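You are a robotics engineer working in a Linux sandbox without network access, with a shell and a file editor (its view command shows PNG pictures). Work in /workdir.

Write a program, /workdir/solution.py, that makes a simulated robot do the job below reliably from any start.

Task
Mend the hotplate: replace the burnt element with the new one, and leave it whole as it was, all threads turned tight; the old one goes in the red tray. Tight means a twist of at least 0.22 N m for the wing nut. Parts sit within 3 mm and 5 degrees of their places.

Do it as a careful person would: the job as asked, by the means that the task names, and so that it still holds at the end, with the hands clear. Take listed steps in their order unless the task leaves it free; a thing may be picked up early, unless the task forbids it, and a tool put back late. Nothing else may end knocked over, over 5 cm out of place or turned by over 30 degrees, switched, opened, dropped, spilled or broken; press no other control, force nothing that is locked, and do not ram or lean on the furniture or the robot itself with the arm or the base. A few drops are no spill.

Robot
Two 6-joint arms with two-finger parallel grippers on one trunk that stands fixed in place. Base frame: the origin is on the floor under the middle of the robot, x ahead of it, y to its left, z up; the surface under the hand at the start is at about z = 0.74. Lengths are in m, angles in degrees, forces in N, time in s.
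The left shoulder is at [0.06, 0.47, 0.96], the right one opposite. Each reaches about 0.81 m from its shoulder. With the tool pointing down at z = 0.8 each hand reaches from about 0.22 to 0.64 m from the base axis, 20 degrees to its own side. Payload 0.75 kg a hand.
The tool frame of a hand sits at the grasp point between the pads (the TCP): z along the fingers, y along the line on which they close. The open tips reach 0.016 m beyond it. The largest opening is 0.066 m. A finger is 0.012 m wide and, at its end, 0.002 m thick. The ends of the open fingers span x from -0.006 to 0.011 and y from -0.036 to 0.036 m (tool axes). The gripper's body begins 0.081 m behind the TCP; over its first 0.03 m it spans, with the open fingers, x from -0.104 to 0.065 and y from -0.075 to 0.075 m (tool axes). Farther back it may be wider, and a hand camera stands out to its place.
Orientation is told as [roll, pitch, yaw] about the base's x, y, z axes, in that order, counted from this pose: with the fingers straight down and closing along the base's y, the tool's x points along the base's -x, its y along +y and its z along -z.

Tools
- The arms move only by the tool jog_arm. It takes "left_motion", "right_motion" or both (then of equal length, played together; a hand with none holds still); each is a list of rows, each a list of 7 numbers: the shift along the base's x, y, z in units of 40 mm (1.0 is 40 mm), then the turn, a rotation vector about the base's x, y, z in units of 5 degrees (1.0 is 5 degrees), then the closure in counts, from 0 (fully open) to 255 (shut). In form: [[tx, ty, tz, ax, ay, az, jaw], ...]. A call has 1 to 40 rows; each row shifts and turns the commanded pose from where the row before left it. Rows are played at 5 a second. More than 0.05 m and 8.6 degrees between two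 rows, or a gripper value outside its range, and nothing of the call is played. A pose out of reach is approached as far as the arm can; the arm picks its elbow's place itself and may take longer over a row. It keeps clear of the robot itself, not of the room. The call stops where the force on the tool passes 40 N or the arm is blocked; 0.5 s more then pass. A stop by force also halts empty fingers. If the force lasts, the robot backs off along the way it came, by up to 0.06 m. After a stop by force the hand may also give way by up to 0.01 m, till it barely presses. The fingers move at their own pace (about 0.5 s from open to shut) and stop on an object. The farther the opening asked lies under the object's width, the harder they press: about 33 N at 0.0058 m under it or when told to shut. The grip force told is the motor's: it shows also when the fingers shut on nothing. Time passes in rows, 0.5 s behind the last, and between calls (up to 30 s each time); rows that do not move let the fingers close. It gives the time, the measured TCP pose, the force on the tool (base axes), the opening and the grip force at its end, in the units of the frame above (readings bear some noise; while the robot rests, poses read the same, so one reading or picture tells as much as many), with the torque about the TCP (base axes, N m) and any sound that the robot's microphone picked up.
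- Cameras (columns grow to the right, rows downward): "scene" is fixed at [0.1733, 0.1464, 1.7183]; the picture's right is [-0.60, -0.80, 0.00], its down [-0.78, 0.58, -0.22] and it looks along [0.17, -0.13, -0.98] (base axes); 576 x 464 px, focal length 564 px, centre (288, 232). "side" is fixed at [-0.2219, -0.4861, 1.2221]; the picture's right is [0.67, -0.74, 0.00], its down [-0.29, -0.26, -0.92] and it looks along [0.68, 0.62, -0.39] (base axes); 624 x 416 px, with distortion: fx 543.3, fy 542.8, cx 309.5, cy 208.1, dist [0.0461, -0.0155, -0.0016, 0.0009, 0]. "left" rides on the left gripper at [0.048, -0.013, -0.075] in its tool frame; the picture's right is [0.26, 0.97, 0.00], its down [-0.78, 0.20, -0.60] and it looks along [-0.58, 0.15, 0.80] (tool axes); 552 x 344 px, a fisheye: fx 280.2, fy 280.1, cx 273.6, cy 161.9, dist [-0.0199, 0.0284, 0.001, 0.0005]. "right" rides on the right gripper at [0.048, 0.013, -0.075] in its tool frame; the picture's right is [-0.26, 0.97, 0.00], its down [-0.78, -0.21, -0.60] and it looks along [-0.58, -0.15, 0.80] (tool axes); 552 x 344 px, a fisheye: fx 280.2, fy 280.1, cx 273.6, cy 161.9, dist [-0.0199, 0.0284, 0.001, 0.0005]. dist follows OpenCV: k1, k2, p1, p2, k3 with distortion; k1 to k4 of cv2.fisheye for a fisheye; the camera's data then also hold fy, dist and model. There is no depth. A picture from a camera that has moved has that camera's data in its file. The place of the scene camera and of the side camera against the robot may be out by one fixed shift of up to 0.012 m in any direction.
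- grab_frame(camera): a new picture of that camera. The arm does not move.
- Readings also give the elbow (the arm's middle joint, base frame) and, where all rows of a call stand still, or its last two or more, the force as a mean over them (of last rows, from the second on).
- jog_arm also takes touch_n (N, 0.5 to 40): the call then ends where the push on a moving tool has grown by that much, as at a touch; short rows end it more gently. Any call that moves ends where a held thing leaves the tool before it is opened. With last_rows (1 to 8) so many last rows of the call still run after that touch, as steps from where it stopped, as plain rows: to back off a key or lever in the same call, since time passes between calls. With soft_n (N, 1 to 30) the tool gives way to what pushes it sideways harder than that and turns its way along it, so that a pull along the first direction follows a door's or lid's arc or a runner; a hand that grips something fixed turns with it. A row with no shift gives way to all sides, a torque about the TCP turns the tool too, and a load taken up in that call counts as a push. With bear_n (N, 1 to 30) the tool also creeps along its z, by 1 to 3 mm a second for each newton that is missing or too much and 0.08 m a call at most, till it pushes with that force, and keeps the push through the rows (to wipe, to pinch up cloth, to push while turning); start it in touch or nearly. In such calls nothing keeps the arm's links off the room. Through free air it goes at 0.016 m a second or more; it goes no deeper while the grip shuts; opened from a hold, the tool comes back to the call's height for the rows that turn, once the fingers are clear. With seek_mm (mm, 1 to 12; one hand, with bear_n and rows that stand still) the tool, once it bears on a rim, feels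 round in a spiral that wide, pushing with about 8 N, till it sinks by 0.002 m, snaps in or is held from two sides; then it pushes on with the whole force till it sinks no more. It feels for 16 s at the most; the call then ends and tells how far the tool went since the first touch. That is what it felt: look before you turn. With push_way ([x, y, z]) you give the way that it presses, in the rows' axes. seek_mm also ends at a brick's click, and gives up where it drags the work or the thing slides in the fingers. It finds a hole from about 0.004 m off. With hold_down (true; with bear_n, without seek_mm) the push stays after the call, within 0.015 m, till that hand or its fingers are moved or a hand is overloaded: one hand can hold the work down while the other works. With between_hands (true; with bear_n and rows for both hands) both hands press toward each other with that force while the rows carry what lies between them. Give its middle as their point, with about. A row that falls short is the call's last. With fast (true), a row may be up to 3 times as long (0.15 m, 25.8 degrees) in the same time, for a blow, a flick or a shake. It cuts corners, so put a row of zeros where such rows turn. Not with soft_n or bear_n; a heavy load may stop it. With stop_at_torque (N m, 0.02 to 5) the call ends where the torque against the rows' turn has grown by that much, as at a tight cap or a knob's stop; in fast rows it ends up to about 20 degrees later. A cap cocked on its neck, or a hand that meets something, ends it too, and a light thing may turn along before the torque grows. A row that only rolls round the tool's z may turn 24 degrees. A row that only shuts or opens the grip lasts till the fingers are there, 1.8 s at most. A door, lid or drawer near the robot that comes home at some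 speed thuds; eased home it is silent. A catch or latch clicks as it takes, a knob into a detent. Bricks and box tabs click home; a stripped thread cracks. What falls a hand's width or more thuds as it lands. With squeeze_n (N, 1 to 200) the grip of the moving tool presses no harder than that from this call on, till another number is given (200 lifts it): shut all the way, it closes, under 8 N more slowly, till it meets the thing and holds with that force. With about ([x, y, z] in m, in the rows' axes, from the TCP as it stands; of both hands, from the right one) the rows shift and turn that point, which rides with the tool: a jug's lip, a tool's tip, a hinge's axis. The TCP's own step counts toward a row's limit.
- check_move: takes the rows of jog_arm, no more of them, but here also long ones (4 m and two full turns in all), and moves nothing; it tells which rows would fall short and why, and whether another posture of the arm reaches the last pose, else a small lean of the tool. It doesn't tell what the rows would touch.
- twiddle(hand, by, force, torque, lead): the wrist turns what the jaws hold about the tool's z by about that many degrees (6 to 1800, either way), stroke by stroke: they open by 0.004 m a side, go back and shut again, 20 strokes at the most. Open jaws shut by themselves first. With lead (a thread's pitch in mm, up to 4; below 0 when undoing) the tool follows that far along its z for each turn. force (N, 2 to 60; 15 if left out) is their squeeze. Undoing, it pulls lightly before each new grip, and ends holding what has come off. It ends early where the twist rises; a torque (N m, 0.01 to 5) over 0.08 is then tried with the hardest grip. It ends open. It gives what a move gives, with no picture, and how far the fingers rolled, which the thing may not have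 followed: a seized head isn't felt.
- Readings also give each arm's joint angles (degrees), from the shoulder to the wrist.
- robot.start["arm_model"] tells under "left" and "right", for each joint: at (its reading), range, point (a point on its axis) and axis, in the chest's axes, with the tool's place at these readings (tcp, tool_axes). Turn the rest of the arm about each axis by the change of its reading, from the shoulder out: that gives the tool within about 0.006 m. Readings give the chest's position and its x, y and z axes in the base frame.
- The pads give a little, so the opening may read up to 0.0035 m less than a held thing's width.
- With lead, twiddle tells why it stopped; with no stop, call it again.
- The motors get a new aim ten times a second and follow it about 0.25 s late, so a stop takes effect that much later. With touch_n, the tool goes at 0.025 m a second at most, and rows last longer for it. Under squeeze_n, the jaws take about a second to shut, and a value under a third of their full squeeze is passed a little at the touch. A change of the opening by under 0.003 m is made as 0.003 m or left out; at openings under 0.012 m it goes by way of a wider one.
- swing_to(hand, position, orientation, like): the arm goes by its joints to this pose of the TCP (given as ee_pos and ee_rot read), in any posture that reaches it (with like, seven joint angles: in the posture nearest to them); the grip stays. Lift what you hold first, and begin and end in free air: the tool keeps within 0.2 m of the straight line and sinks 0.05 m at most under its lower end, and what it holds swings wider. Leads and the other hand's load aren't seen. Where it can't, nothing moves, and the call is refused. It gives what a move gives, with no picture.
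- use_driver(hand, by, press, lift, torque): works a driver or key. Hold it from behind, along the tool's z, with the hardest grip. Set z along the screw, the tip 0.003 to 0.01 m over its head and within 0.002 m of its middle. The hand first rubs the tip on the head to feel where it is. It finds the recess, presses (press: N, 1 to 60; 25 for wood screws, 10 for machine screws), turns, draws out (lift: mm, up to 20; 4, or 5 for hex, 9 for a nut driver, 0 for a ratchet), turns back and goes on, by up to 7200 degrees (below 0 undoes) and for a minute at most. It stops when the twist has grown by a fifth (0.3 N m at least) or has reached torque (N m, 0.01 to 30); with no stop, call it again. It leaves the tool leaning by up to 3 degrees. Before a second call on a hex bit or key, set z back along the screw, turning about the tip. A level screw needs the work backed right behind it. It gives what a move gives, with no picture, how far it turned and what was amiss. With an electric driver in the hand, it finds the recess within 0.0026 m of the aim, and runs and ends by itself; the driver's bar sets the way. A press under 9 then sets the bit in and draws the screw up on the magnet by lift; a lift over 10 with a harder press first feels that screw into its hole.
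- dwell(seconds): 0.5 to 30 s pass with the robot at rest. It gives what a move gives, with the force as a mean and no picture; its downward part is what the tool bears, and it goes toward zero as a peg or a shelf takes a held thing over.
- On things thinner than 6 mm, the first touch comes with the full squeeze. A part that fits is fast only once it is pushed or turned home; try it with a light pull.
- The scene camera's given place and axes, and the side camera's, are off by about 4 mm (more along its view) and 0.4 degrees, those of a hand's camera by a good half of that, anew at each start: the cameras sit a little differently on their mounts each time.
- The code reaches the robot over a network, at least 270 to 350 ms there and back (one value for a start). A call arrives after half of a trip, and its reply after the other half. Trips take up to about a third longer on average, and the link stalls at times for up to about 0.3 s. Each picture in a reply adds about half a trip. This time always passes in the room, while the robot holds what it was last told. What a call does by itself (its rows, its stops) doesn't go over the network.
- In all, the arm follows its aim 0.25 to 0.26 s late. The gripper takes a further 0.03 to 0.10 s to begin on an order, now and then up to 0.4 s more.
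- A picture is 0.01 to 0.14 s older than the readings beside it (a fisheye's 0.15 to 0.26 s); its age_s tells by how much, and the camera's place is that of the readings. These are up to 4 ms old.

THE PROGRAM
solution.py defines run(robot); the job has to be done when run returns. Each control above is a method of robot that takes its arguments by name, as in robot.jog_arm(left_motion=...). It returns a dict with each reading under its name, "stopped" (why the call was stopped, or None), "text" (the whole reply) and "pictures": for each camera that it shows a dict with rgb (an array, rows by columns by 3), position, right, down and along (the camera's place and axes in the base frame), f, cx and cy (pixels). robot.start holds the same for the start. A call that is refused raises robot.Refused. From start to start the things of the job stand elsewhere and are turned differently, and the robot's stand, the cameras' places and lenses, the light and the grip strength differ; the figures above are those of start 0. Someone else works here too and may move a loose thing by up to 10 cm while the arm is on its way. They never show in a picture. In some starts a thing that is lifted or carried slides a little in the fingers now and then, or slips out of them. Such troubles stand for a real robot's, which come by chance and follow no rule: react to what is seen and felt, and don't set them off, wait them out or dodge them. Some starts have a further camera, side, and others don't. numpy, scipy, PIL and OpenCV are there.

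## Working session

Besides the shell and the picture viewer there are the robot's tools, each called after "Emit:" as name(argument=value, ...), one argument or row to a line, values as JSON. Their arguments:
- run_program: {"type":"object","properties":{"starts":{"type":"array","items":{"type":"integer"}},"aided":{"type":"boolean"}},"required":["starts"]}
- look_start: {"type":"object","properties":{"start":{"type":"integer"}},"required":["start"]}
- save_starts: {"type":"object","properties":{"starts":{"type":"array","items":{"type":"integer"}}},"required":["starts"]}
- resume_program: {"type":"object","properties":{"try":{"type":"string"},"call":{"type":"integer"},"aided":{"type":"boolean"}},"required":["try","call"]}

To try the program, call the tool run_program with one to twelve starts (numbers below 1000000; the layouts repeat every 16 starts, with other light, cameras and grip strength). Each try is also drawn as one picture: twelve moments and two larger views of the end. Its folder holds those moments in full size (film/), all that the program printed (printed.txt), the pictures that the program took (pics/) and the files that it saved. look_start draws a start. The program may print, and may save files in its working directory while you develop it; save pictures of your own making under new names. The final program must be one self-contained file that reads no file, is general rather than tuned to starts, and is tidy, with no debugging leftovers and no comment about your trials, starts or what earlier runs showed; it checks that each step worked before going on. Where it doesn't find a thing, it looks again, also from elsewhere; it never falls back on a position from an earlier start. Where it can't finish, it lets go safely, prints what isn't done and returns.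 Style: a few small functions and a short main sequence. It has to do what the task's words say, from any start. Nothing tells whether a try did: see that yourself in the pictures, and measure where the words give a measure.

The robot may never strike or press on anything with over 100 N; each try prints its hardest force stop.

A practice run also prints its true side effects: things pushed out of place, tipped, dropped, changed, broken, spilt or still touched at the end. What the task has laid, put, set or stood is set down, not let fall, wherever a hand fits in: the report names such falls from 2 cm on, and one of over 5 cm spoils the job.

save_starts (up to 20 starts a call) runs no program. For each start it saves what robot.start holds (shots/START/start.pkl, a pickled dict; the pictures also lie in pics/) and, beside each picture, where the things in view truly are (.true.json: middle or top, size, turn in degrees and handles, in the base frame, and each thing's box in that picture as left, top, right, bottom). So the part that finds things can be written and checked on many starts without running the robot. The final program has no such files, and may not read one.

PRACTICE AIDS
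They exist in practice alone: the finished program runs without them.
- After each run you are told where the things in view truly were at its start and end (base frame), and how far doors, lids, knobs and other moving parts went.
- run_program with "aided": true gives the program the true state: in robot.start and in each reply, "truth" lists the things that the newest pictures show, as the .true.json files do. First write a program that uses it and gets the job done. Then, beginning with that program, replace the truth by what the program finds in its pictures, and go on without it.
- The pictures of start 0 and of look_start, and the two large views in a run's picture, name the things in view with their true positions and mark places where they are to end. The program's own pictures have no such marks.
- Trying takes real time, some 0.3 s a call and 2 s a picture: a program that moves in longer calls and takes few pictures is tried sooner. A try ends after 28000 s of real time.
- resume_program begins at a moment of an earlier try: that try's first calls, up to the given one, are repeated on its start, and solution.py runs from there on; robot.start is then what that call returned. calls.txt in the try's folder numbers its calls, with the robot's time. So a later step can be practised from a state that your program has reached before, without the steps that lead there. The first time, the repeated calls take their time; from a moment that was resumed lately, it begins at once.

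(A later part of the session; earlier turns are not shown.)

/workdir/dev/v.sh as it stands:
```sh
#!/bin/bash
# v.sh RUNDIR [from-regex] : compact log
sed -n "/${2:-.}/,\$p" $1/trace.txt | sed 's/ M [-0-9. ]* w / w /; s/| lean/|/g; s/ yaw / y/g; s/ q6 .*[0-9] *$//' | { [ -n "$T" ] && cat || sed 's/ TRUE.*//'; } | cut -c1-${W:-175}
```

Emit:
run_program(
  starts=[59,60,61,62,63,64,65,66,67,68,69,70],
  aided=true,
)

```text
start 59: the program ran to its end; ended at 1438 s after 779 calls; force stops 0; side effects: none; picture: runs/024_start59/film.png
truly, at the start (base frame, m): new element middle [0.389, -0.19, 0.774], turned -90.0 degrees; plate cover middle [0.39, 0.03, 0.808], turned -90.0 degrees; wing nut middle [0.39, 0.098, 0.806], turned -90.0 degrees; wing nut middle [0.39, -0.038, 0.806], turned -90.0 degrees; burnt element middle [0.359, 0.03, 0.788], turned -90.0 degrees; hot tray top [0.37, -0.337, 0.756], turned -90.0 degrees; hotplate middle [0.37, 0.03, 0.783], turned -90.0 degrees; repair board middle [0.35, 0.03, 0.754], turned -90.0 degrees; red tray middle [0.37, -0.337, 0.767], turned -90.0 degrees; hotplate leaflet middle [0.662, -0.021, 0.873], turned -93.0 degrees
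truly, at the end (base frame, m): new element middle [0.358, 0.03, 0.788], turned -90.0 degrees; plate cover middle [0.388, 0.028, 0.808], turned -90.0 degrees; wing nut middle [0.389, 0.097, 0.806], turned -147.0 degrees; wing nut middle [0.388, -0.039, 0.806], turned -7.0 degrees; burnt element middle [0.371, -0.336, 0.768], turned -90.0 degrees; hot tray top [0.37, -0.337, 0.756], turned -90.0 degrees; red tray middle [0.37, -0.337, 0.767], turned -90.0 degrees; green tray middle [0.58, 0.692, 0.76], turned -90.0 degrees
Trouble: the cover slipped out of the fingers.
LEFT UNDONE [] real 2110s cpu 36s

start 60: the program ran to its end; ended at 1532 s after 815 calls; force stops 0; side effects: none; picture: runs/024_start60/film.png
truly, at the start (base frame, m): new element middle [0.498, -0.012, 0.774], turned 175.0 degrees; plate cover middle [0.49, 0.18, 0.808], turned -90.0 degrees; wing nut middle [0.49, 0.248, 0.806], turned -90.0 degrees; wing nut middle [0.49, 0.112, 0.806], turned -90.0 degrees; burnt element middle [0.459, 0.18, 0.788], turned -90.0 degrees; hot tray top [0.47, -0.187, 0.756], turned -90.0 degrees; red tray middle [0.47, -0.187, 0.767], turned -90.0 degrees; hotplate middle [0.47, 0.18, 0.783], turned -90.0 degrees; repair board middle [0.45, 0.18, 0.754], turned -90.0 degrees; hotplate leaflet middle [0.747, 0.098, 0.873], turned -89.0 degrees
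truly, at the end (base frame, m): new element middle [0.461, 0.179, 0.788], turned -90.0 degrees; plate cover middle [0.493, 0.178, 0.808], turned -90.0 degrees; wing nut middle [0.492, 0.247, 0.806], turned -115.0 degrees; wing nut middle [0.492, 0.111, 0.806], turned -124.0 degrees; burnt element middle [0.471, -0.186, 0.768], turned -89.0 degrees; hot tray top [0.471, -0.188, 0.756], turned -90.0 degrees; red tray middle [0.471, -0.188, 0.767], turned -90.0 degrees; repair board middle [0.451, 0.179, 0.754], turned -90.0 degrees; hotplate middle [0.472, 0.179, 0.783], turned -90.0 degrees
LEFT UNDONE [] real 2167s cpu 40s

start 61: the program ran to its end; ended at 1482 s after 789 calls; force stops 1, the hardest at 40 N; side effects: none; picture: runs/024_start61/film.png
truly, at the start (base frame, m): new element middle [0.389, -0.14, 0.774], turned -90.0 degrees; plate cover middle [0.39, 0.08, 0.808], turned -90.0 degrees; wing nut middle [0.39, 0.148, 0.806], turned -90.0 degrees; wing nut middle [0.39, 0.012, 0.806], turned -90.0 degrees; burnt element middle [0.359, 0.08, 0.788], turned -90.0 degrees; hot tray top [0.37, -0.287, 0.756], turned -90.0 degrees; red tray middle [0.37, -0.287, 0.767], turned -90.0 degrees; hotplate middle [0.37, 0.08, 0.783], turned -90.0 degrees; repair board middle [0.35, 0.08, 0.754], turned -90.0 degrees; hotplate leaflet middle [0.669, 0.061, 0.873], turned -94.0 degrees
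truly, at the end (base frame, m): new element middle [0.358, 0.082, 0.788], turned -90.0 degrees; plate cover middle [0.39, 0.082, 0.808], turned -90.0 degrees; wing nut middle [0.389, 0.15, 0.806], turned -131.0 degrees; wing nut middle [0.389, 0.014, 0.806], turned -121.0 degrees; burnt element middle [0.373, -0.285, 0.768], turned -90.0 degrees; hot tray top [0.37, -0.286, 0.756], turned -90.0 degrees; red tray middle [0.37, -0.286, 0.767], turned -90.0 degrees; hotplate middle [0.369, 0.082, 0.783], turned -90.0 degrees; repair board middle [0.35, 0.081, 0.754], turned -90.0 degrees
LEFT UNDONE [] real 2162s cpu 39s

start 62: the program ran to its end; ended at 1429 s after 761 calls; force stops 0; side effects: none; picture: runs/024_start62/film.png
truly, at the start (base frame, m): new element middle [0.439, 0.01, 0.774], turned -90.0 degrees; plate cover middle [0.44, 0.23, 0.808], turned -90.0 degrees; wing nut middle [0.44, 0.298, 0.806], turned -90.0 degrees; wing nut middle [0.44, 0.162, 0.806], turned -90.0 degrees; burnt element middle [0.409, 0.23, 0.788], turned -90.0 degrees; hot tray top [0.42, -0.137, 0.756], turned -90.0 degrees; red tray middle [0.42, -0.137, 0.767], turned -90.0 degrees; hotplate middle [0.42, 0.23, 0.783], turned -90.0 degrees; repair board middle [0.4, 0.23, 0.754], turned -90.0 degrees; hotplate leaflet middle [0.73, 0.207, 0.873], turned -80.0 degrees
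truly, at the end (base frame, m): new element middle [0.41, 0.229, 0.788], turned -90.0 degrees; plate cover middle [0.442, 0.229, 0.808], turned -90.0 degrees; wing nut middle [0.441, 0.298, 0.806], turned -113.0 degrees; wing nut middle [0.441, 0.162, 0.806], turned -129.0 degrees; burnt element middle [0.422, -0.136, 0.768], turned -90.0 degrees; hot tray top [0.421, -0.137, 0.756], turned -90.0 degrees; hotplate middle [0.421, 0.23, 0.783], turned -90.0 degrees; repair board middle [0.401, 0.23, 0.754], turned -90.0 degrees; red tray middle [0.421, -0.137, 0.767], turned -90.0 degrees
Trouble: the cover slipped out of the fingers.
LEFT UNDONE [] real 2034s cpu 35s

start 63: the program ran to its end; ended at 1620 s after 839 calls; force stops 0; side effects: none; picture: runs/024_start63/film.png
truly, at the start (base frame, m): new element middle [0.342, -0.097, 0.772], turned -94.0 degrees; plate cover middle [0.44, 0.13, 0.808], turned -90.0 degrees; wing nut middle [0.44, 0.198, 0.806], turned -90.0 degrees; wing nut middle [0.44, 0.062, 0.806], turned -90.0 degrees; burnt element middle [0.409, 0.13, 0.788], turned -90.0 degrees; hot tray top [0.42, -0.237, 0.756], turned -90.0 degrees; red tray middle [0.42, -0.237, 0.767], turned -90.0 degrees; hotplate middle [0.42, 0.13, 0.783], turned -90.0 degrees; repair board middle [0.4, 0.13, 0.754], turned -90.0 degrees; hotplate leaflet middle [0.697, 0.055, 0.873], turned -89.0 degrees
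truly, at the end (base frame, m): new element middle [0.408, 0.131, 0.788], turned -90.0 degrees; plate cover middle [0.439, 0.132, 0.808], turned -90.0 degrees; wing nut middle [0.439, 0.199, 0.806], turned -115.0 degrees; wing nut middle [0.439, 0.063, 0.806], turned -132.0 degrees; burnt element middle [0.419, -0.236, 0.768], turned -90.0 degrees; hot tray top [0.42, -0.236, 0.756], turned -90.0 degrees; red tray middle [0.42, -0.236, 0.767], turned -90.0 degrees; hotplate middle [0.419, 0.131, 0.783], turned -90.0 degrees; repair board middle [0.4, 0.13, 0.754], turned -90.0 degrees
LEFT UNDONE [] real 2299s cpu 39s

start 64: the program ran to its end; ended at 1468 s after 761 calls; force stops 0; side effects: none; picture: runs/024_start64/film.png
truly, at the start (base frame, m): new element middle [0.373, -0.037, 0.774], turned -80.0 degrees; plate cover middle [0.39, 0.18, 0.808], turned -90.0 degrees; wing nut middle [0.39, 0.248, 0.806], turned -90.0 degrees; wing nut middle [0.39, 0.112, 0.806], turned -90.0 degrees; burnt element middle [0.359, 0.18, 0.788], turned -90.0 degrees; hot tray top [0.37, -0.187, 0.756], turned -90.0 degrees; hotplate middle [0.37, 0.18, 0.783], turned -90.0 degrees; red tray middle [0.37, -0.187, 0.767], turned -90.0 degrees; repair board middle [0.35, 0.18, 0.754], turned -90.0 degrees; hotplate leaflet middle [0.648, 0.064, 0.873], turned -91.0 degrees
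truly, at the end (base frame, m): new element middle [0.359, 0.179, 0.788], turned -90.0 degrees; plate cover middle [0.391, 0.179, 0.808], turned -90.0 degrees; wing nut middle [0.39, 0.248, 0.806], turned -115.0 degrees; wing nut middle [0.39, 0.112, 0.806], turned -111.0 degrees; burnt element middle [0.37, -0.186, 0.768], turned -90.0 degrees; hot tray top [0.371, -0.187, 0.756], turned -90.0 degrees; hotplate middle [0.37, 0.18, 0.783], turned -90.0 degrees; repair board middle [0.351, 0.18, 0.754], turned -90.0 degrees; red tray middle [0.371, -0.187, 0.767], turned -90.0 degrees
LEFT UNDONE [] real 2148s cpu 44s

start 65: the program ran to its end; ended at 1424 s after 762 calls; force stops 0; side effects: none; picture: runs/024_start65/film.png
truly, at the start (base frame, m): new element middle [0.389, -0.09, 0.774], turned -90.0 degrees; plate cover middle [0.39, 0.13, 0.808], turned -90.0 degrees; wing nut middle [0.39, 0.198, 0.806], turned -90.0 degrees; wing nut middle [0.39, 0.062, 0.806], turned -90.0 degrees; burnt element middle [0.359, 0.13, 0.788], turned -90.0 degrees; hot tray top [0.37, -0.237, 0.756], turned -90.0 degrees; red tray middle [0.37, -0.237, 0.767], turned -90.0 degrees; hotplate middle [0.37, 0.13, 0.783], turned -90.0 degrees; repair board middle [0.35, 0.13, 0.754], turned -90.0 degrees; hotplate leaflet middle [0.677, 0.076, 0.873], turned -94.0 degrees
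truly, at the end (base frame, m): new element middle [0.36, 0.13, 0.788], turned -90.0 degrees; plate cover middle [0.391, 0.129, 0.808], turned -90.0 degrees; wing nut middle [0.391, 0.198, 0.806], turned -131.0 degrees; wing nut middle [0.391, 0.062, 0.806], turned -126.0 degrees; burnt element middle [0.37, -0.236, 0.768], turned -90.0 degrees; hot tray top [0.371, -0.237, 0.756], turned -90.0 degrees; red tray middle [0.371, -0.237, 0.767], turned -90.0 degrees; hotplate middle [0.371, 0.13, 0.783], turned -90.0 degrees; repair board middle [0.351, 0.13, 0.754], turned -90.0 degrees
LEFT UNDONE [] real 2084s cpu 47s

start 66: the program ran to its end; ended at 1491 s after 797 calls; force stops 0; side effects: none; picture: runs/024_start66/film.png
truly, at the start (base frame, m): new element middle [0.355, 0.017, 0.774], turned -74.0 degrees; plate cover middle [0.39, 0.23, 0.808], turned -90.0 degrees; wing nut middle [0.39, 0.298, 0.806], turned -90.0 degrees; wing nut middle [0.39, 0.162, 0.806], turned -90.0 degrees; burnt element middle [0.359, 0.23, 0.788], turned -90.0 degrees; hot tray top [0.37, -0.137, 0.756], turned -90.0 degrees; red tray middle [0.37, -0.137, 0.767], turned -90.0 degrees; hotplate middle [0.37, 0.23, 0.783], turned -90.0 degrees; repair board middle [0.35, 0.23, 0.754], turned -90.0 degrees; hotplate leaflet middle [0.667, 0.219, 0.873], turned -91.0 degrees
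truly, at the end (base frame, m): new element middle [0.361, 0.23, 0.788], turned -90.0 degrees; plate cover middle [0.392, 0.229, 0.808], turned -90.0 degrees; wing nut middle [0.391, 0.298, 0.806], turned -129.0 degrees; wing nut middle [0.391, 0.162, 0.806], turned -120.0 degrees; burnt element middle [0.371, -0.136, 0.768], turned -90.0 degrees; hot tray top [0.371, -0.137, 0.756], turned -90.0 degrees; hotplate middle [0.371, 0.23, 0.783], turned -90.0 degrees; repair board middle [0.351, 0.23, 0.754], turned -90.0 degrees; red tray middle [0.371, -0.137, 0.767], turned -90.0 degrees
LEFT UNDONE [] real 2220s cpu 40s

start 67: the program ran to its end; ended at 1536 s after 811 calls; force stops 0; side effects: none; picture: runs/024_start67/film.png
truly, at the start (base frame, m): new element middle [0.389, -0.04, 0.774], turned -90.0 degrees; plate cover middle [0.39, 0.18, 0.808], turned -90.0 degrees; wing nut middle [0.39, 0.248, 0.806], turned -90.0 degrees; wing nut middle [0.39, 0.112, 0.806], turned -90.0 degrees; burnt element middle [0.359, 0.18, 0.788], turned -90.0 degrees; hot tray top [0.37, -0.187, 0.756], turned -90.0 degrees; hotplate middle [0.37, 0.18, 0.783], turned -90.0 degrees; repair board middle [0.35, 0.18, 0.754], turned -90.0 degrees; red tray middle [0.37, -0.187, 0.767], turned -90.0 degrees; hotplate leaflet middle [0.66, 0.099, 0.873], turned -92.0 degrees
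truly, at the end (base frame, m): new element middle [0.36, 0.18, 0.788], turned -90.0 degrees; plate cover middle [0.391, 0.179, 0.808], turned -90.0 degrees; wing nut middle [0.39, 0.248, 0.806], turned -134.0 degrees; wing nut middle [0.39, 0.112, 0.806], turned -123.0 degrees; burnt element middle [0.371, -0.186, 0.768], turned -90.0 degrees; hot tray top [0.37, -0.187, 0.756], turned -90.0 degrees; red tray middle [0.37, -0.187, 0.767], turned -90.0 degrees; hotplate middle [0.37, 0.18, 0.783], turned -90.0 degrees; repair board middle [0.351, 0.18, 0.754], turned -90.0 degrees
LEFT UNDONE [] real 2269s cpu 47s

start 68: the program ran to its end; ended at 1448 s after 784 calls; force stops 0; side effects: none; picture: runs/024_start68/film.png
truly, at the start (base frame, m): new element middle [0.389, -0.09, 0.774], turned -90.0 degrees; plate cover middle [0.39, 0.13, 0.808], turned -90.0 degrees; wing nut middle [0.39, 0.198, 0.806], turned -90.0 degrees; wing nut middle [0.39, 0.062, 0.806], turned -90.0 degrees; burnt element middle [0.359, 0.13, 0.788], turned -90.0 degrees; hot tray top [0.37, -0.237, 0.756], turned -90.0 degrees; hotplate middle [0.37, 0.13, 0.783], turned -90.0 degrees; repair board middle [0.35, 0.13, 0.754], turned -90.0 degrees; hotplate leaflet middle [0.67, 0.124, 0.873], turned -93.0 degrees; red tray middle [0.37, -0.237, 0.767], turned -90.0 degrees
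truly, at the end (base frame, m): new element middle [0.359, 0.13, 0.788], turned -90.0 degrees; plate cover middle [0.389, 0.13, 0.808], turned -90.0 degrees; wing nut middle [0.389, 0.199, 0.806], turned -131.0 degrees; wing nut middle [0.39, 0.063, 0.806], turned -114.0 degrees; burnt element middle [0.371, -0.235, 0.768], turned -90.0 degrees; hot tray top [0.37, -0.237, 0.756], turned -90.0 degrees; red tray middle [0.37, -0.237, 0.767], turned -90.0 degrees; hotplate middle [0.369, 0.131, 0.783], turned -90.0 degrees; repair board middle [0.35, 0.13, 0.754], turned -90.0 degrees
LEFT UNDONE [] real 2130s cpu 49s

start 69: the program ran to its end; ended at 1645 s after 855 calls; force stops 0; side effects: none; picture: runs/024_start69/film.png
truly, at the start (base frame, m): new element middle [0.333, -0.061, 0.764], turned -7.0 degrees; plate cover middle [0.44, 0.13, 0.808], turned -90.0 degrees; wing nut middle [0.44, 0.198, 0.806], turned -90.0 degrees; wing nut middle [0.44, 0.062, 0.806], turned -90.0 degrees; burnt element middle [0.409, 0.13, 0.788], turned -90.0 degrees; hot tray top [0.42, -0.237, 0.756], turned -90.0 degrees; red tray middle [0.42, -0.237, 0.767], turned -90.0 degrees; hotplate middle [0.42, 0.13, 0.783], turned -90.0 degrees; repair board middle [0.4, 0.13, 0.754], turned -90.0 degrees; hotplate leaflet middle [0.721, 0.074, 0.873], turned -84.0 degrees
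truly, at the end (base frame, m): new element middle [0.409, 0.132, 0.788], turned -90.0 degrees; plate cover middle [0.441, 0.13, 0.808], turned -90.0 degrees; wing nut middle [0.44, 0.199, 0.806], turned -130.0 degrees; wing nut middle [0.439, 0.063, 0.806], turned -111.0 degrees; burnt element middle [0.419, -0.238, 0.768], turned -90.0 degrees; hot tray top [0.42, -0.237, 0.756], turned -90.0 degrees; red tray middle [0.42, -0.237, 0.767], turned -90.0 degrees; hotplate middle [0.42, 0.131, 0.783], turned -90.0 degrees; repair board middle [0.4, 0.13, 0.754], turned -90.0 degrees
Trouble: the burnt element slipped out of the fingers.
LEFT UNDONE [] real 2314s cpu 59s

start 70: the program ran to its end; ended at 1526 s after 827 calls; force stops 0; side effects: none; picture: runs/024_start70/film.png
truly, at the start (base frame, m): new element middle [0.471, -0.05, 0.771], turned 104.0 degrees; plate cover middle [0.44, 0.13, 0.808], turned -90.0 degrees; wing nut middle [0.44, 0.198, 0.806], turned -90.0 degrees; wing nut middle [0.44, 0.062, 0.806], turned -90.0 degrees; burnt element middle [0.409, 0.13, 0.788], turned -90.0 degrees; hot tray top [0.42, -0.237, 0.756], turned -90.0 degrees; hotplate middle [0.42, 0.13, 0.783], turned -90.0 degrees; repair board middle [0.4, 0.13, 0.754], turned -90.0 degrees; red tray middle [0.42, -0.237, 0.767], turned -90.0 degrees; hotplate leaflet middle [0.711, 0.135, 0.873], turned -87.0 degrees
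truly, at the end (base frame, m): new element middle [0.41, 0.13, 0.788], turned -90.0 degrees; plate cover middle [0.441, 0.13, 0.808], turned -90.0 degrees; wing nut middle [0.441, 0.198, 0.806], turned -134.0 degrees; wing nut middle [0.44, 0.062, 0.806], turned -124.0 degrees; burnt element middle [0.421, -0.236, 0.768], turned -90.0 degrees; hot tray top [0.421, -0.237, 0.756], turned -90.0 degrees; red tray middle [0.421, -0.237, 0.767], turned -90.0 degrees; hotplate middle [0.42, 0.13, 0.783], turned -90.0 degrees; repair board middle [0.4, 0.13, 0.754], turned -90.0 degrees
LEFT UNDONE [] real 2178s cpu 43s
```

```bash
cd /workdir && ls && ls runs | tail -15
```

```text
dev
pics
runs
shots
solution.py
src
src_old1
src_old2
src_old3
src_old4
start0
tmp
023_start56
023_start57
023_start58
024_start59
024_start60
024_start61
024_start62
024_start63
024_start64
024_start65
024_start66
024_start67
024_start68
024_start69
024_start70
```

```bash
cd /workdir && dev/v.sh runs/024_start61 | grep -B6 -A6 STOP | cut -c1-220; python3 dev/hubs.py 024 | tail -30
```

```text
     #389 held new element slide 1.0 0.86/573/n1 off -0.3 0.1 1.0 0.0 -0.7 0.2 at (-2.6 -1.7 36.8 | -0.2 -0.2 y0.0)
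[729.9 #390] right go miss 1.9 1.0 3.2 0.5 -0.1 0.0 (-105.4 -0.9 68.2 | -7.1 0.7 y0.3) F -6.7 -17.9 -0.7 w 37.5
     #391 loc right hotplate 0.94/290/n1 d -0.2 -0.2 0.1 0.1 -0.0 0.0
     #391 held new element slide 0.6 0.89/565/n1 off -0.4 0.0 0.5 -0.0 -0.4 0.1 at (-2.3 -0.9 16.0 | 0.3 0.3 y0.2)
[739.2 #396] settled 5 miss -0.1 0.8 -0.2 0.5 -0.8 0.3 (-103.5 -0.6 66.5 | -6.6 0.8 y-0.1) F -2.0 -5.1 1.6 w 37.5
[745.2 #400] forced 4 left 0.4 (-102.8 -0.3 60.3 | -6.2 1.1 y-0.3) F -2.5 -7.2 1.2 w 37.5
[765.7 #412] STOP (-103.5 0.0 46.2 | -7.2 0.6 y0.2) F 1.4 3.2 3.0 w 37.5 q6 70.8 stopped in row 6 (right hand): the force on the tool passed its limit at 40 N (the readings ar
   TEXT ['stops so far: 1, the hardest at 40 N', 'stopped in row 6 (right hand): the force on the tool passed its limit at 40 N (the readings are from after the stop); the com
[765.7 #412] forced 12 left -2.1 (-103.5 0.0 46.2 | -7.2 0.6 y0.2) F 1.4 3.2 3.0 w 37.5 q6 70.8 stopped in row 6 (right hand): the force on the tool passed its limit at 40 N (
     #414 loc right hotplate 0.93/275/n1 d -0.1 -0.1 -0.1 0.0 -0.0 0.0
     #414 held new element slide 4.3 0.94/77/n1 off -1.0 0.0 -4.2 -0.3 0.5 0.2 at (-0.3 0.0 -0.4 | 1.1 -0.1 y-0.1)
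[773.0 #416] right go miss -1.6 -3.7 -14.3 -1.0 0.3 0.3 (-103.4 -0.6 99.2 | -7.4 -0.7 y-0.3) F 2.6 7.9 -4.3 w 55.4
     #417 loc right hotplate 0.91/293/n1 d 0.0 0.2 -0.3 0.0 -0.1 -0.0
648
hub x settled [0.3 0.6 0.8 1.5 2.2 2.4 2.6]
tcp height [17.2 18.  18.5 19.8 21.1 21.7 22.1]
hub x gripped [0.2 0.5 0.8 1.5 2.2 2.6 3.5]
w gripped [14.6 14.7 14.7 14.8 15.  15.  15.1]
hub x after [-2.1 -1.5 -1.   1.2  3.9  5.   5.8]
w after [13.7 13.7 13.9 14.8 15.  15.  15. ]
height after [16.8 17.5 18.2 19.8 21.5 22.9 25.2]
024_start59 684 [ 0.8 19.2  0.8 14.8 -0.6 13.7 20.3]
024_start59 704 [ 2.1 19.1  1.9 14.8 -0.5 13.7 18.1]
024_start59 713 [ 2.  19.5  1.6 14.8  0.6 13.7 20.7]
024_start59 737 [ 2.  20.   1.9 14.8  0.2 13.7 19.1]
024_start59 745 [ 1.6 20.6  1.3 14.8  0.7 13.7 23.3]
024_start59 764 [ 1.6 19.6  1.9 14.8  0.4 13.7 22.8]
024_start64 518 [ 1.8 18.   1.9 14.8  0.7 13.7 18.3]
024_start64 596 [ 1.4 20.   1.2 14.8 -0.6 13.7 19. ]
```

```bash
cd /workdir && wc -l src/*.py && cat src/a_geom.py src/b_shape.py src/c_view.py
```

```text
   87 src/a_geom.py
   78 src/b_shape.py
  196 src/c_view.py
   44 src/c_wsearch.py
  155 src/d_parts.py
  330 src/e_hand.py
  247 src/f_bench.py
  276 src/g_move.py
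   98 src/h_job.py
 1511 total
"""Mends the hotplate: nuts and cover off, burnt element into the tray, new one in, cover and nuts on again."""
from collections import namedtuple
from contextlib import suppress
from copy import copy

import cv2
import numpy as np
from scipy.optimize import linprog
from scipy.spatial import ConvexHull
from scipy.spatial.transform import Rotation

MM = 0.001


# ---------------------------------------------------------------- poses (4 x 4 matrices; metres and degrees)

def pose(xyz=(0, 0, 0), turn=(0, 0, 0)):
    """The pose at xyz, turned by a rotation vector."""
    matrix = np.eye(4)
    matrix[:3, :3] = cv2.Rodrigues(np.radians(np.array(turn, float)))[0]
    matrix[:3, 3] = xyz
    return matrix


def at(x=0.0, y=0.0, z=0.0, yaw=0.0):
    return pose((x, y, z), (0, 0, yaw))


def inv(matrix):
    return np.linalg.inv(matrix)


def carry(matrix, points):
    return np.asarray(points) @ matrix[:3, :3].T + matrix[:3, 3]


def carry_each(matrices, points):
    return points @ matrices[:, :3, :3].transpose(0, 2, 1) + matrices[:, None, :3, 3]


def turn_of(matrix):
    return Rotation.from_matrix(matrix[:3, :3]).as_rotvec(degrees=True)


def yaw_of(matrix):
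    return np.degrees(np.arctan2(matrix[..., 1, 0], matrix[..., 0, 0]))


def tilt_of(matrix):
    return np.degrees(np.arccos(np.clip(matrix[..., 2, 2], -1, 1)))


def wrap(angle, period=360):
    return (angle + period / 2) % period - period / 2


def unit(vectors):
    return vectors / np.maximum(np.linalg.norm(vectors, axis=-1, keepdims=True), 1e-12)


def gap(goal, now):
    """Shift and turn, along the base's axes, from one pose to another."""
    return np.concatenate([goal[:3, 3] - now[:3, 3], turn_of(goal @ inv(now))])


def near(one, other, distance, angle):
    twist = gap(one, other)
    return np.linalg.norm(twist[:3]) < distance and np.linalg.norm(twist[3:]) < angle


def nudged(place, twist):
    result = pose(turn=twist[3:]) @ place
    result[:3, 3] = place[:3, 3] + twist[:3]
    return result


def raised(place, height):
    return at(z=height) @ place


def level_grid(low, high, cell):
    """Points at height 0 between two corners."""
    xs, ys = (np.arange(a, b + cell / 2, cell) for a, b in zip(low, high))
    return np.stack(np.meshgrid(xs, ys, [0.0], indexing='ij'), axis=-1)[:, :, 0]


DOWN = pose(turn=(0, 180, 0))


# ---------------------------------------------------------------- shapes: painted convex pieces, sized in mm

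PAINT = dict(board=(115, 115, 112), steel=(122, 123, 121), teal=(68, 97, 108), label=(185, 170, 75),
             knob=(55, 44, 42), brass=(135, 105, 35), white=(195, 195, 182), scorched=(88, 70, 62),
             soot=(28, 25, 25), copper=(150, 85, 42), finger=(30, 30, 29), red=(150, 45, 40),
             hole=(75, 75, 72), wood=(150, 115, 72), mirror=(0, 0, 0))


class Shape:
    """Convex pieces, each given as (paint, corners), with sample points along their edges."""

    def __init__(self, pieces, spacing=2.0):
        self.pieces = [np.asarray(corners, float) * MM for _, corners in pieces]
        self.paint = np.array([PAINT[paint] for paint, _ in pieces], float)
        planes, samples = [], []
        for number, corners in enumerate(self.pieces):
            hull = ConvexHull(corners)
            planes.append(hull.equations[np.unique(hull.equations.round(6), axis=0, return_index=True)[1]])
            for face, k in zip(*np.nonzero(hull.neighbors > np.arange(len(hull.neighbors))[:, None])):
                normals = hull.equations[[face, hull.neighbors[face, k]], :3]
                if normals[0] @ normals[1] < 0.9999:
                    a, b = hull.points[np.delete(hull.simplices[face], k)]
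                    count = max(1, round(np.linalg.norm(b - a) / MM / spacing))
                    samples += [(*(a + (b - a) * (i + 0.5) / count), *unit(b - a), *normals.ravel(), number)
                                for i in range(count)]
        self.planes = np.vstack(planes).astype(np.float32)
        self.first = np.cumsum([0] + [len(p) for p in planes[:-1]])
        samples = np.array(samples)
        self.points, self.ways, self.piece = samples[:, :3], samples[:, 3:6], samples[:, 12].astype(int)
        self.normals = samples[:, 6:12].reshape(-1, 2, 3)
        self.middle = np.vstack(self.pieces).mean(axis=0)
        self.sketch = self.spread_out(80)
        self.filled = np.vstack([self.middle + (self.sketch - self.middle) * share for share in (1, 0.7, 0.35)])

    def spread_out(self, count):
        """So many of the samples, as far apart as can be."""
        chosen, apart = [], np.linalg.norm(self.points - self.middle, axis=1)
        for _ in range(count):
            chosen.append(self.points[apart.argmax()])
            apart = np.minimum(apart, np.linalg.norm(self.points - chosen[-1], axis=1))
        return np.array(chosen)

    def rim(self, eye):
        """Which samples lie on the outline of their piece, seen from eye."""
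        facing = np.einsum('ijk,ik->ij', self.normals, eye - self.points) > 0
        return np.nonzero(facing[:, 0] != facing[:, 1])[0]

    def hit(self, eye, rays):
        """How far each ray goes till it meets a piece, and that piece's paint."""
        slope = rays.astype(np.float32) @ self.planes[:, :3].T
        slope[np.abs(slope) < 1e-9] = 1e-9
        reach = -(self.planes[:, :3] @ eye + self.planes[:, 3]).astype(np.float32) / slope
        enter = np.maximum.reduceat(np.where(slope < 0, reach, 0), self.first, axis=1)
        leave = np.minimum.reduceat(np.where(slope > 0, reach, np.inf), self.first, axis=1)
        enter[enter >= leave] = np.inf
        return enter.min(axis=1), self.paint[enter.argmin(axis=1)]


def box(xs, ys, zs):
    return [(x, y, z) for x in xs for y in ys for z in zs]


def lathe(profile, x=0.0, y=0.0, sides=24):
    """Corners of a round piece from its (radius, height) profile."""
    angles = np.arange(sides) * 2 * np.pi / sides
    return [(x + r * np.cos(a), y + r * np.sin(a), z) for r, z in profile for a in angles]


def tube(path, radius):
    """Pieces of a round tube along a level path."""
    path = np.asarray(path, float)
    sideways = unit(np.cross((0, 0, 1), np.gradient(path, axis=0)))
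    angles = np.arange(10) * np.pi / 5
    rings = [p + radius * (np.outer(np.cos(angles), s) + np.outer(np.sin(angles), (0, 0, 1)))
             for p, s in zip(path, sideways)]
    return [np.vstack(pair) for pair in zip(rings, rings[1:])]


# ---------------------------------------------------------------- pictures

class View:
    """One picture with its lens; points and rays are in the camera's own frame."""

    def __init__(self, picture):
        self.rgb = np.asarray(picture['rgb'], np.float32)
        self.told = np.eye(4)
        self.told[:3] = np.column_stack([picture[k] for k in ('right', 'down', 'along', 'position')])
        self.told = pose(self.told[:3, 3], turn_of(self.told))
        self.focal = np.array([picture['f'], picture.get('fy', picture['f'])])
        self.centre = np.array([picture['cx'], picture['cy']])
        self.dist = np.array(picture.get('dist', np.zeros(5)), float)
        self.fisheye = picture.get('model') == 'fisheye'
        gains = self.balance()
        self.rgb = np.minimum(self.rgb * gains, 255 * gains.min())

    def balance(self):
        """Gains that give grey surfaces the board's colour: those of the bench, if the picture shows most of it."""
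        bench = self.project(carry(inv(self.told), level_grid((0.3, -0.2), (0.5, 0.45), 5 * MM) + (0, 0, BOARD_TOP)))
        shown = self.inside(bench)
        pixels = self.sample(bench)[shown] if shown.mean() > 0.8 else self.rgb[::4, ::4].reshape(-1, 3)
        pixels = pixels[(pixels.min(axis=1) > 55) & (pixels.max(axis=1) < 190)]
        grey = np.ones(3)
        for spread in (0.22, 0.12, 0.06):
            shares = pixels / grey
            near = pixels[np.abs(shares / shares.mean(axis=1, keepdims=True) - 1).max(axis=1) < spread]
            if len(near) < 100:
                break
            grey = np.median(near, axis=0)
        return (PAINT['board'] / grey if grey[0] > 1 else grey).astype(np.float32)

    def bend(self, angles):
        """Distance from the picture's centre, in focal lengths, of rays at these angles off the axis."""
        if self.fisheye:
            return angles * np.polyval([*self.dist[::-1], 1], angles ** 2)
        flat = np.tan(np.minimum(angles, 1.0))
        return flat * np.polyval([*self.dist[[4, 1, 0]], 1], flat ** 2)

    def project(self, points):
        angles = np.arctan2(np.linalg.norm(points[..., :2], axis=-1), points[..., 2])
        return self.centre + self.focal * unit(points[..., :2]) * self.bend(angles)[..., None]

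    def rays(self, pixels):
        flat = (pixels - self.centre) / self.focal
        table = np.linspace(0, 1.5 if self.fisheye else 1.0, 400)
        angles = np.interp(np.linalg.norm(flat, axis=-1), self.bend(table), table)[..., None]
        return np.concatenate([unit(flat) * np.sin(angles), np.cos(angles)], axis=-1)

    def inside(self, pixels, margin=3):
        within = ((pixels > margin) & (pixels < np.array(self.rgb.shape[1::-1]) - 1 - margin)).all(axis=-1)
        return within & (np.linalg.norm((pixels - self.centre) / self.focal, axis=-1) < 1.05)

    def sample(self, pixels):
        return cv2.remap(self.rgb, pixels.astype(np.float32), None, cv2.INTER_LINEAR,
                         borderMode=cv2.BORDER_REPLICATE)

    def without(self, pieces):
        """The same view with some convex pieces, given by their corners, painted over."""
        view, mask = copy(self), np.zeros(self.rgb.shape[:2], np.uint8)
        for corners in pieces:
            if corners[:, 2].min() > 0.02:
                cv2.fillConvexPoly(mask, cv2.convexHull(np.int32(self.project(corners).round())), 1)
        view.rgb = np.where(cv2.dilate(mask, np.ones((7, 7)))[..., None], np.float32(PAINT['board']), self.rgb)
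        return view


def first_hit(scene, rays):
    """Distance and paint of what each ray meets in a scene, a list of (shape, pose in the camera's frame)."""
    depth, paint = np.full(len(rays), np.inf), np.tile(np.array(PAINT['board'], float), (len(rays), 1))
    for shape, place in scene:
        reach, colour = shape.hit(inv(place)[:3, 3], rays @ place[:3, :3])
        nearer = reach < depth
        depth[nearer], paint[nearer] = reach[nearer], colour[nearer]
    return depth, paint


class Outline:
    """The visible outline of some shapes: points, the way out in the picture, and the change of colour there."""

    def __init__(self, view, shapes, others=(), most=700):
        points, ways, outs, paints = [], [], [], []
        for shape, place in shapes:
            rim = shape.rim(inv(place)[:3, 3])
            points.append(carry(place, shape.points[rim]))
            ways.append(shape.ways[rim] @ place[:3, :3].T)
            outs.append(shape.normals[rim].sum(axis=1) @ place[:3, :3].T)
            paints.append(shape.paint[shape.piece[rim]])
        points, ways, outs, paints = map(np.vstack, (points, ways, outs, paints))
        keep = np.nonzero(view.inside(view.project(points)))[0]
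        keep = keep[np.linspace(0, len(keep) - 1, min(len(keep), 2 * most)).astype(int)]
        points, ways, outs, paints = points[keep], ways[keep], outs[keep], paints[keep]
        pixels, far = view.project(points), np.linalg.norm(points, axis=1)
        across = unit(view.project(points + 1e-4 * ways) - pixels)[:, ::-1] * (1, -1)
        across *= np.sign(np.sum(across * (view.project(points + 1e-4 * outs) - pixels), axis=1))[:, None]
        scene = [*shapes, *others]
        near_in, paint_in = first_hit(scene, view.rays(pixels - 0.8 * across))
        near_out, paint_out = first_hit(scene, view.rays(pixels + 1.5 * across))
        same = (paint_out == paints).all(axis=1)
        seen = (paint_in == paints).all(axis=1) & (np.abs(near_in - far) < 0.008 + 0.02 * far)
        seen &= near_out > far + np.where(same, 0.008, -0.003 - 0.01 * far)
        seen &= ~same | (paints == PAINT['steel']).all(axis=1)
        seen &= paints.any(axis=1)
        paint_out[~paint_out.any(axis=1)] = PAINT['steel']
        self.points, self.across, step = points[seen], across[seen], (paints - paint_out)[seen]
        self.plain = np.abs(step).max(axis=1, initial=0) < 15
        step[self.plain] = 30
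        tint = step - 0.75 * step.mean(axis=1, keepdims=True)
        self.tint = tint / np.sum(tint * step, axis=1, keepdims=True)

    def edges(self, view, pixels, reach):
        """Offsets across the outline, and how strongly the expected change of colour shows at each."""
        offsets = np.arange(-reach - 1.5, reach + 1.6, 0.5)
        colours = view.sample(pixels[:, None] + offsets[:, None] * self.across[:, None])
        signal = np.einsum('ijk,ik->ij', colours, self.tint)
        drop = (signal[:, :-4] + signal[:, 1:-3] - signal[:, 3:-1] - signal[:, 4:]) / 2
        drop[self.plain] = np.abs(drop[self.plain])
        return offsets[2:-2], drop

    def match(self, view, pixels, reach):
        """Offset of the best edge within reach of each point, and a weight for it."""
        offsets, drop = self.edges(view, pixels, reach)
        peak = (drop[:, 1:-1] >= drop[:, :-2]) & (drop[:, 1:-1] > drop[:, 2:])
        merit = peak * np.tanh(2 * drop[:, 1:-1]) * np.exp(-(offsets[1:-1] / (reach + 1)) ** 2)
        best, rows = merit.argmax(axis=1) + 1, np.arange(len(drop))
        before, top, after = (drop[rows, best + k] for k in (-1, 0, 1))
        fine = np.clip(0.25 * (after - before) / np.maximum(2 * top - before - after, 1e-6), -0.25, 0.25)
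        weight = np.clip((top - 0.08) / 0.2, 0, 1) * peak[rows, best - 1]
        return offsets[best] + fine, weight * np.where(self.plain, 0.4, 1)


class Fit:
    """Moves shapes as one body till their outline lies on the picture's edges.

    Each column of spread is one way in which they may be off, in the frame pivot: three lengths, three angles.
    motion is the result in the camera's frame, share the part of the outline found, count its number of points.
    """

    def __init__(self, view, shapes, others, pivot, spread, reaches=(10, 6, 3, 2), begin=None):
        self.view, self.pivot = view, pivot
        self.spread = np.diag(spread) if np.ndim(spread) == 1 else spread
        self.amount = np.zeros(self.spread.shape[1]) if begin is None else begin
        self.sureness, self.share, self.count = np.eye(len(self.amount)), 0.0, 0
        for reach in reaches:
            outline = Outline(view, [(shape, self.motion @ place) for shape, place in shapes], others)
            self.share, self.count = 0.0, len(outline.points)
            if self.count < 8:
                break
            points = carry(inv(self.motion), outline.points)
            for _ in range(3):
                self.improve(outline, points, reach)

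    @property
    def motion(self):
        return self.moved(self.spread @ self.amount)

    @property
    def merit(self):
        return self.share * self.count / (self.count + 30)

    def moved(self, twist):
        return self.pivot @ pose(twist[:3], twist[3:]) @ inv(self.pivot)

    def improve(self, outline, points, reach):
        twist, nudges = self.spread @ self.amount, np.array([1e-6] * 3 + [1e-3] * 3)
        pixels = self.view.project(carry(self.moved(twist), points))
        miss, weight = outline.match(self.view, pixels, reach)
        shifts = [self.view.project(carry(self.moved(twist + nudge), points)) - pixels for nudge in np.diag(nudges)]
        slope = np.sum(np.array(shifts) * outline.across, axis=2).T / nudges @ self.spread
        step = np.zeros(len(self.amount))
        for scale in (0.6, 0.4, 0.25):
            trust = weight / (1 + ((miss - slope @ step) / (scale * reach)) ** 2) ** 2 / (0.5 + 0.25 * reach) ** 2
            self.sureness = slope.T @ (trust[:, None] * slope) + np.eye(len(step))
            step = np.linalg.solve(self.sureness, slope.T @ (trust * miss) - self.amount)
        self.amount = self.amount + step
        counted = np.where(outline.plain, 0.2, 1)
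        self.share = np.sum(counted * (weight > 0.15) * (np.abs(miss - slope @ step) < 1.0)) / counted.sum()


NARROW, WIDE = (8, 4, 2, 2), (28, 20, 12, 6, 3, 2)


def best_fit(fits, good=0.7, best=None):
    """The best of some fits; it goes no further than the first good one."""
    for fit in fits:
        if not best or fit.merit > best.merit + 0.03:
            best = fit
        if best.share > good and best.count > 40:
            break
    return best


def seen_by(camera, things):
    return [(thing.shape, camera @ thing.place) for thing in things]
```

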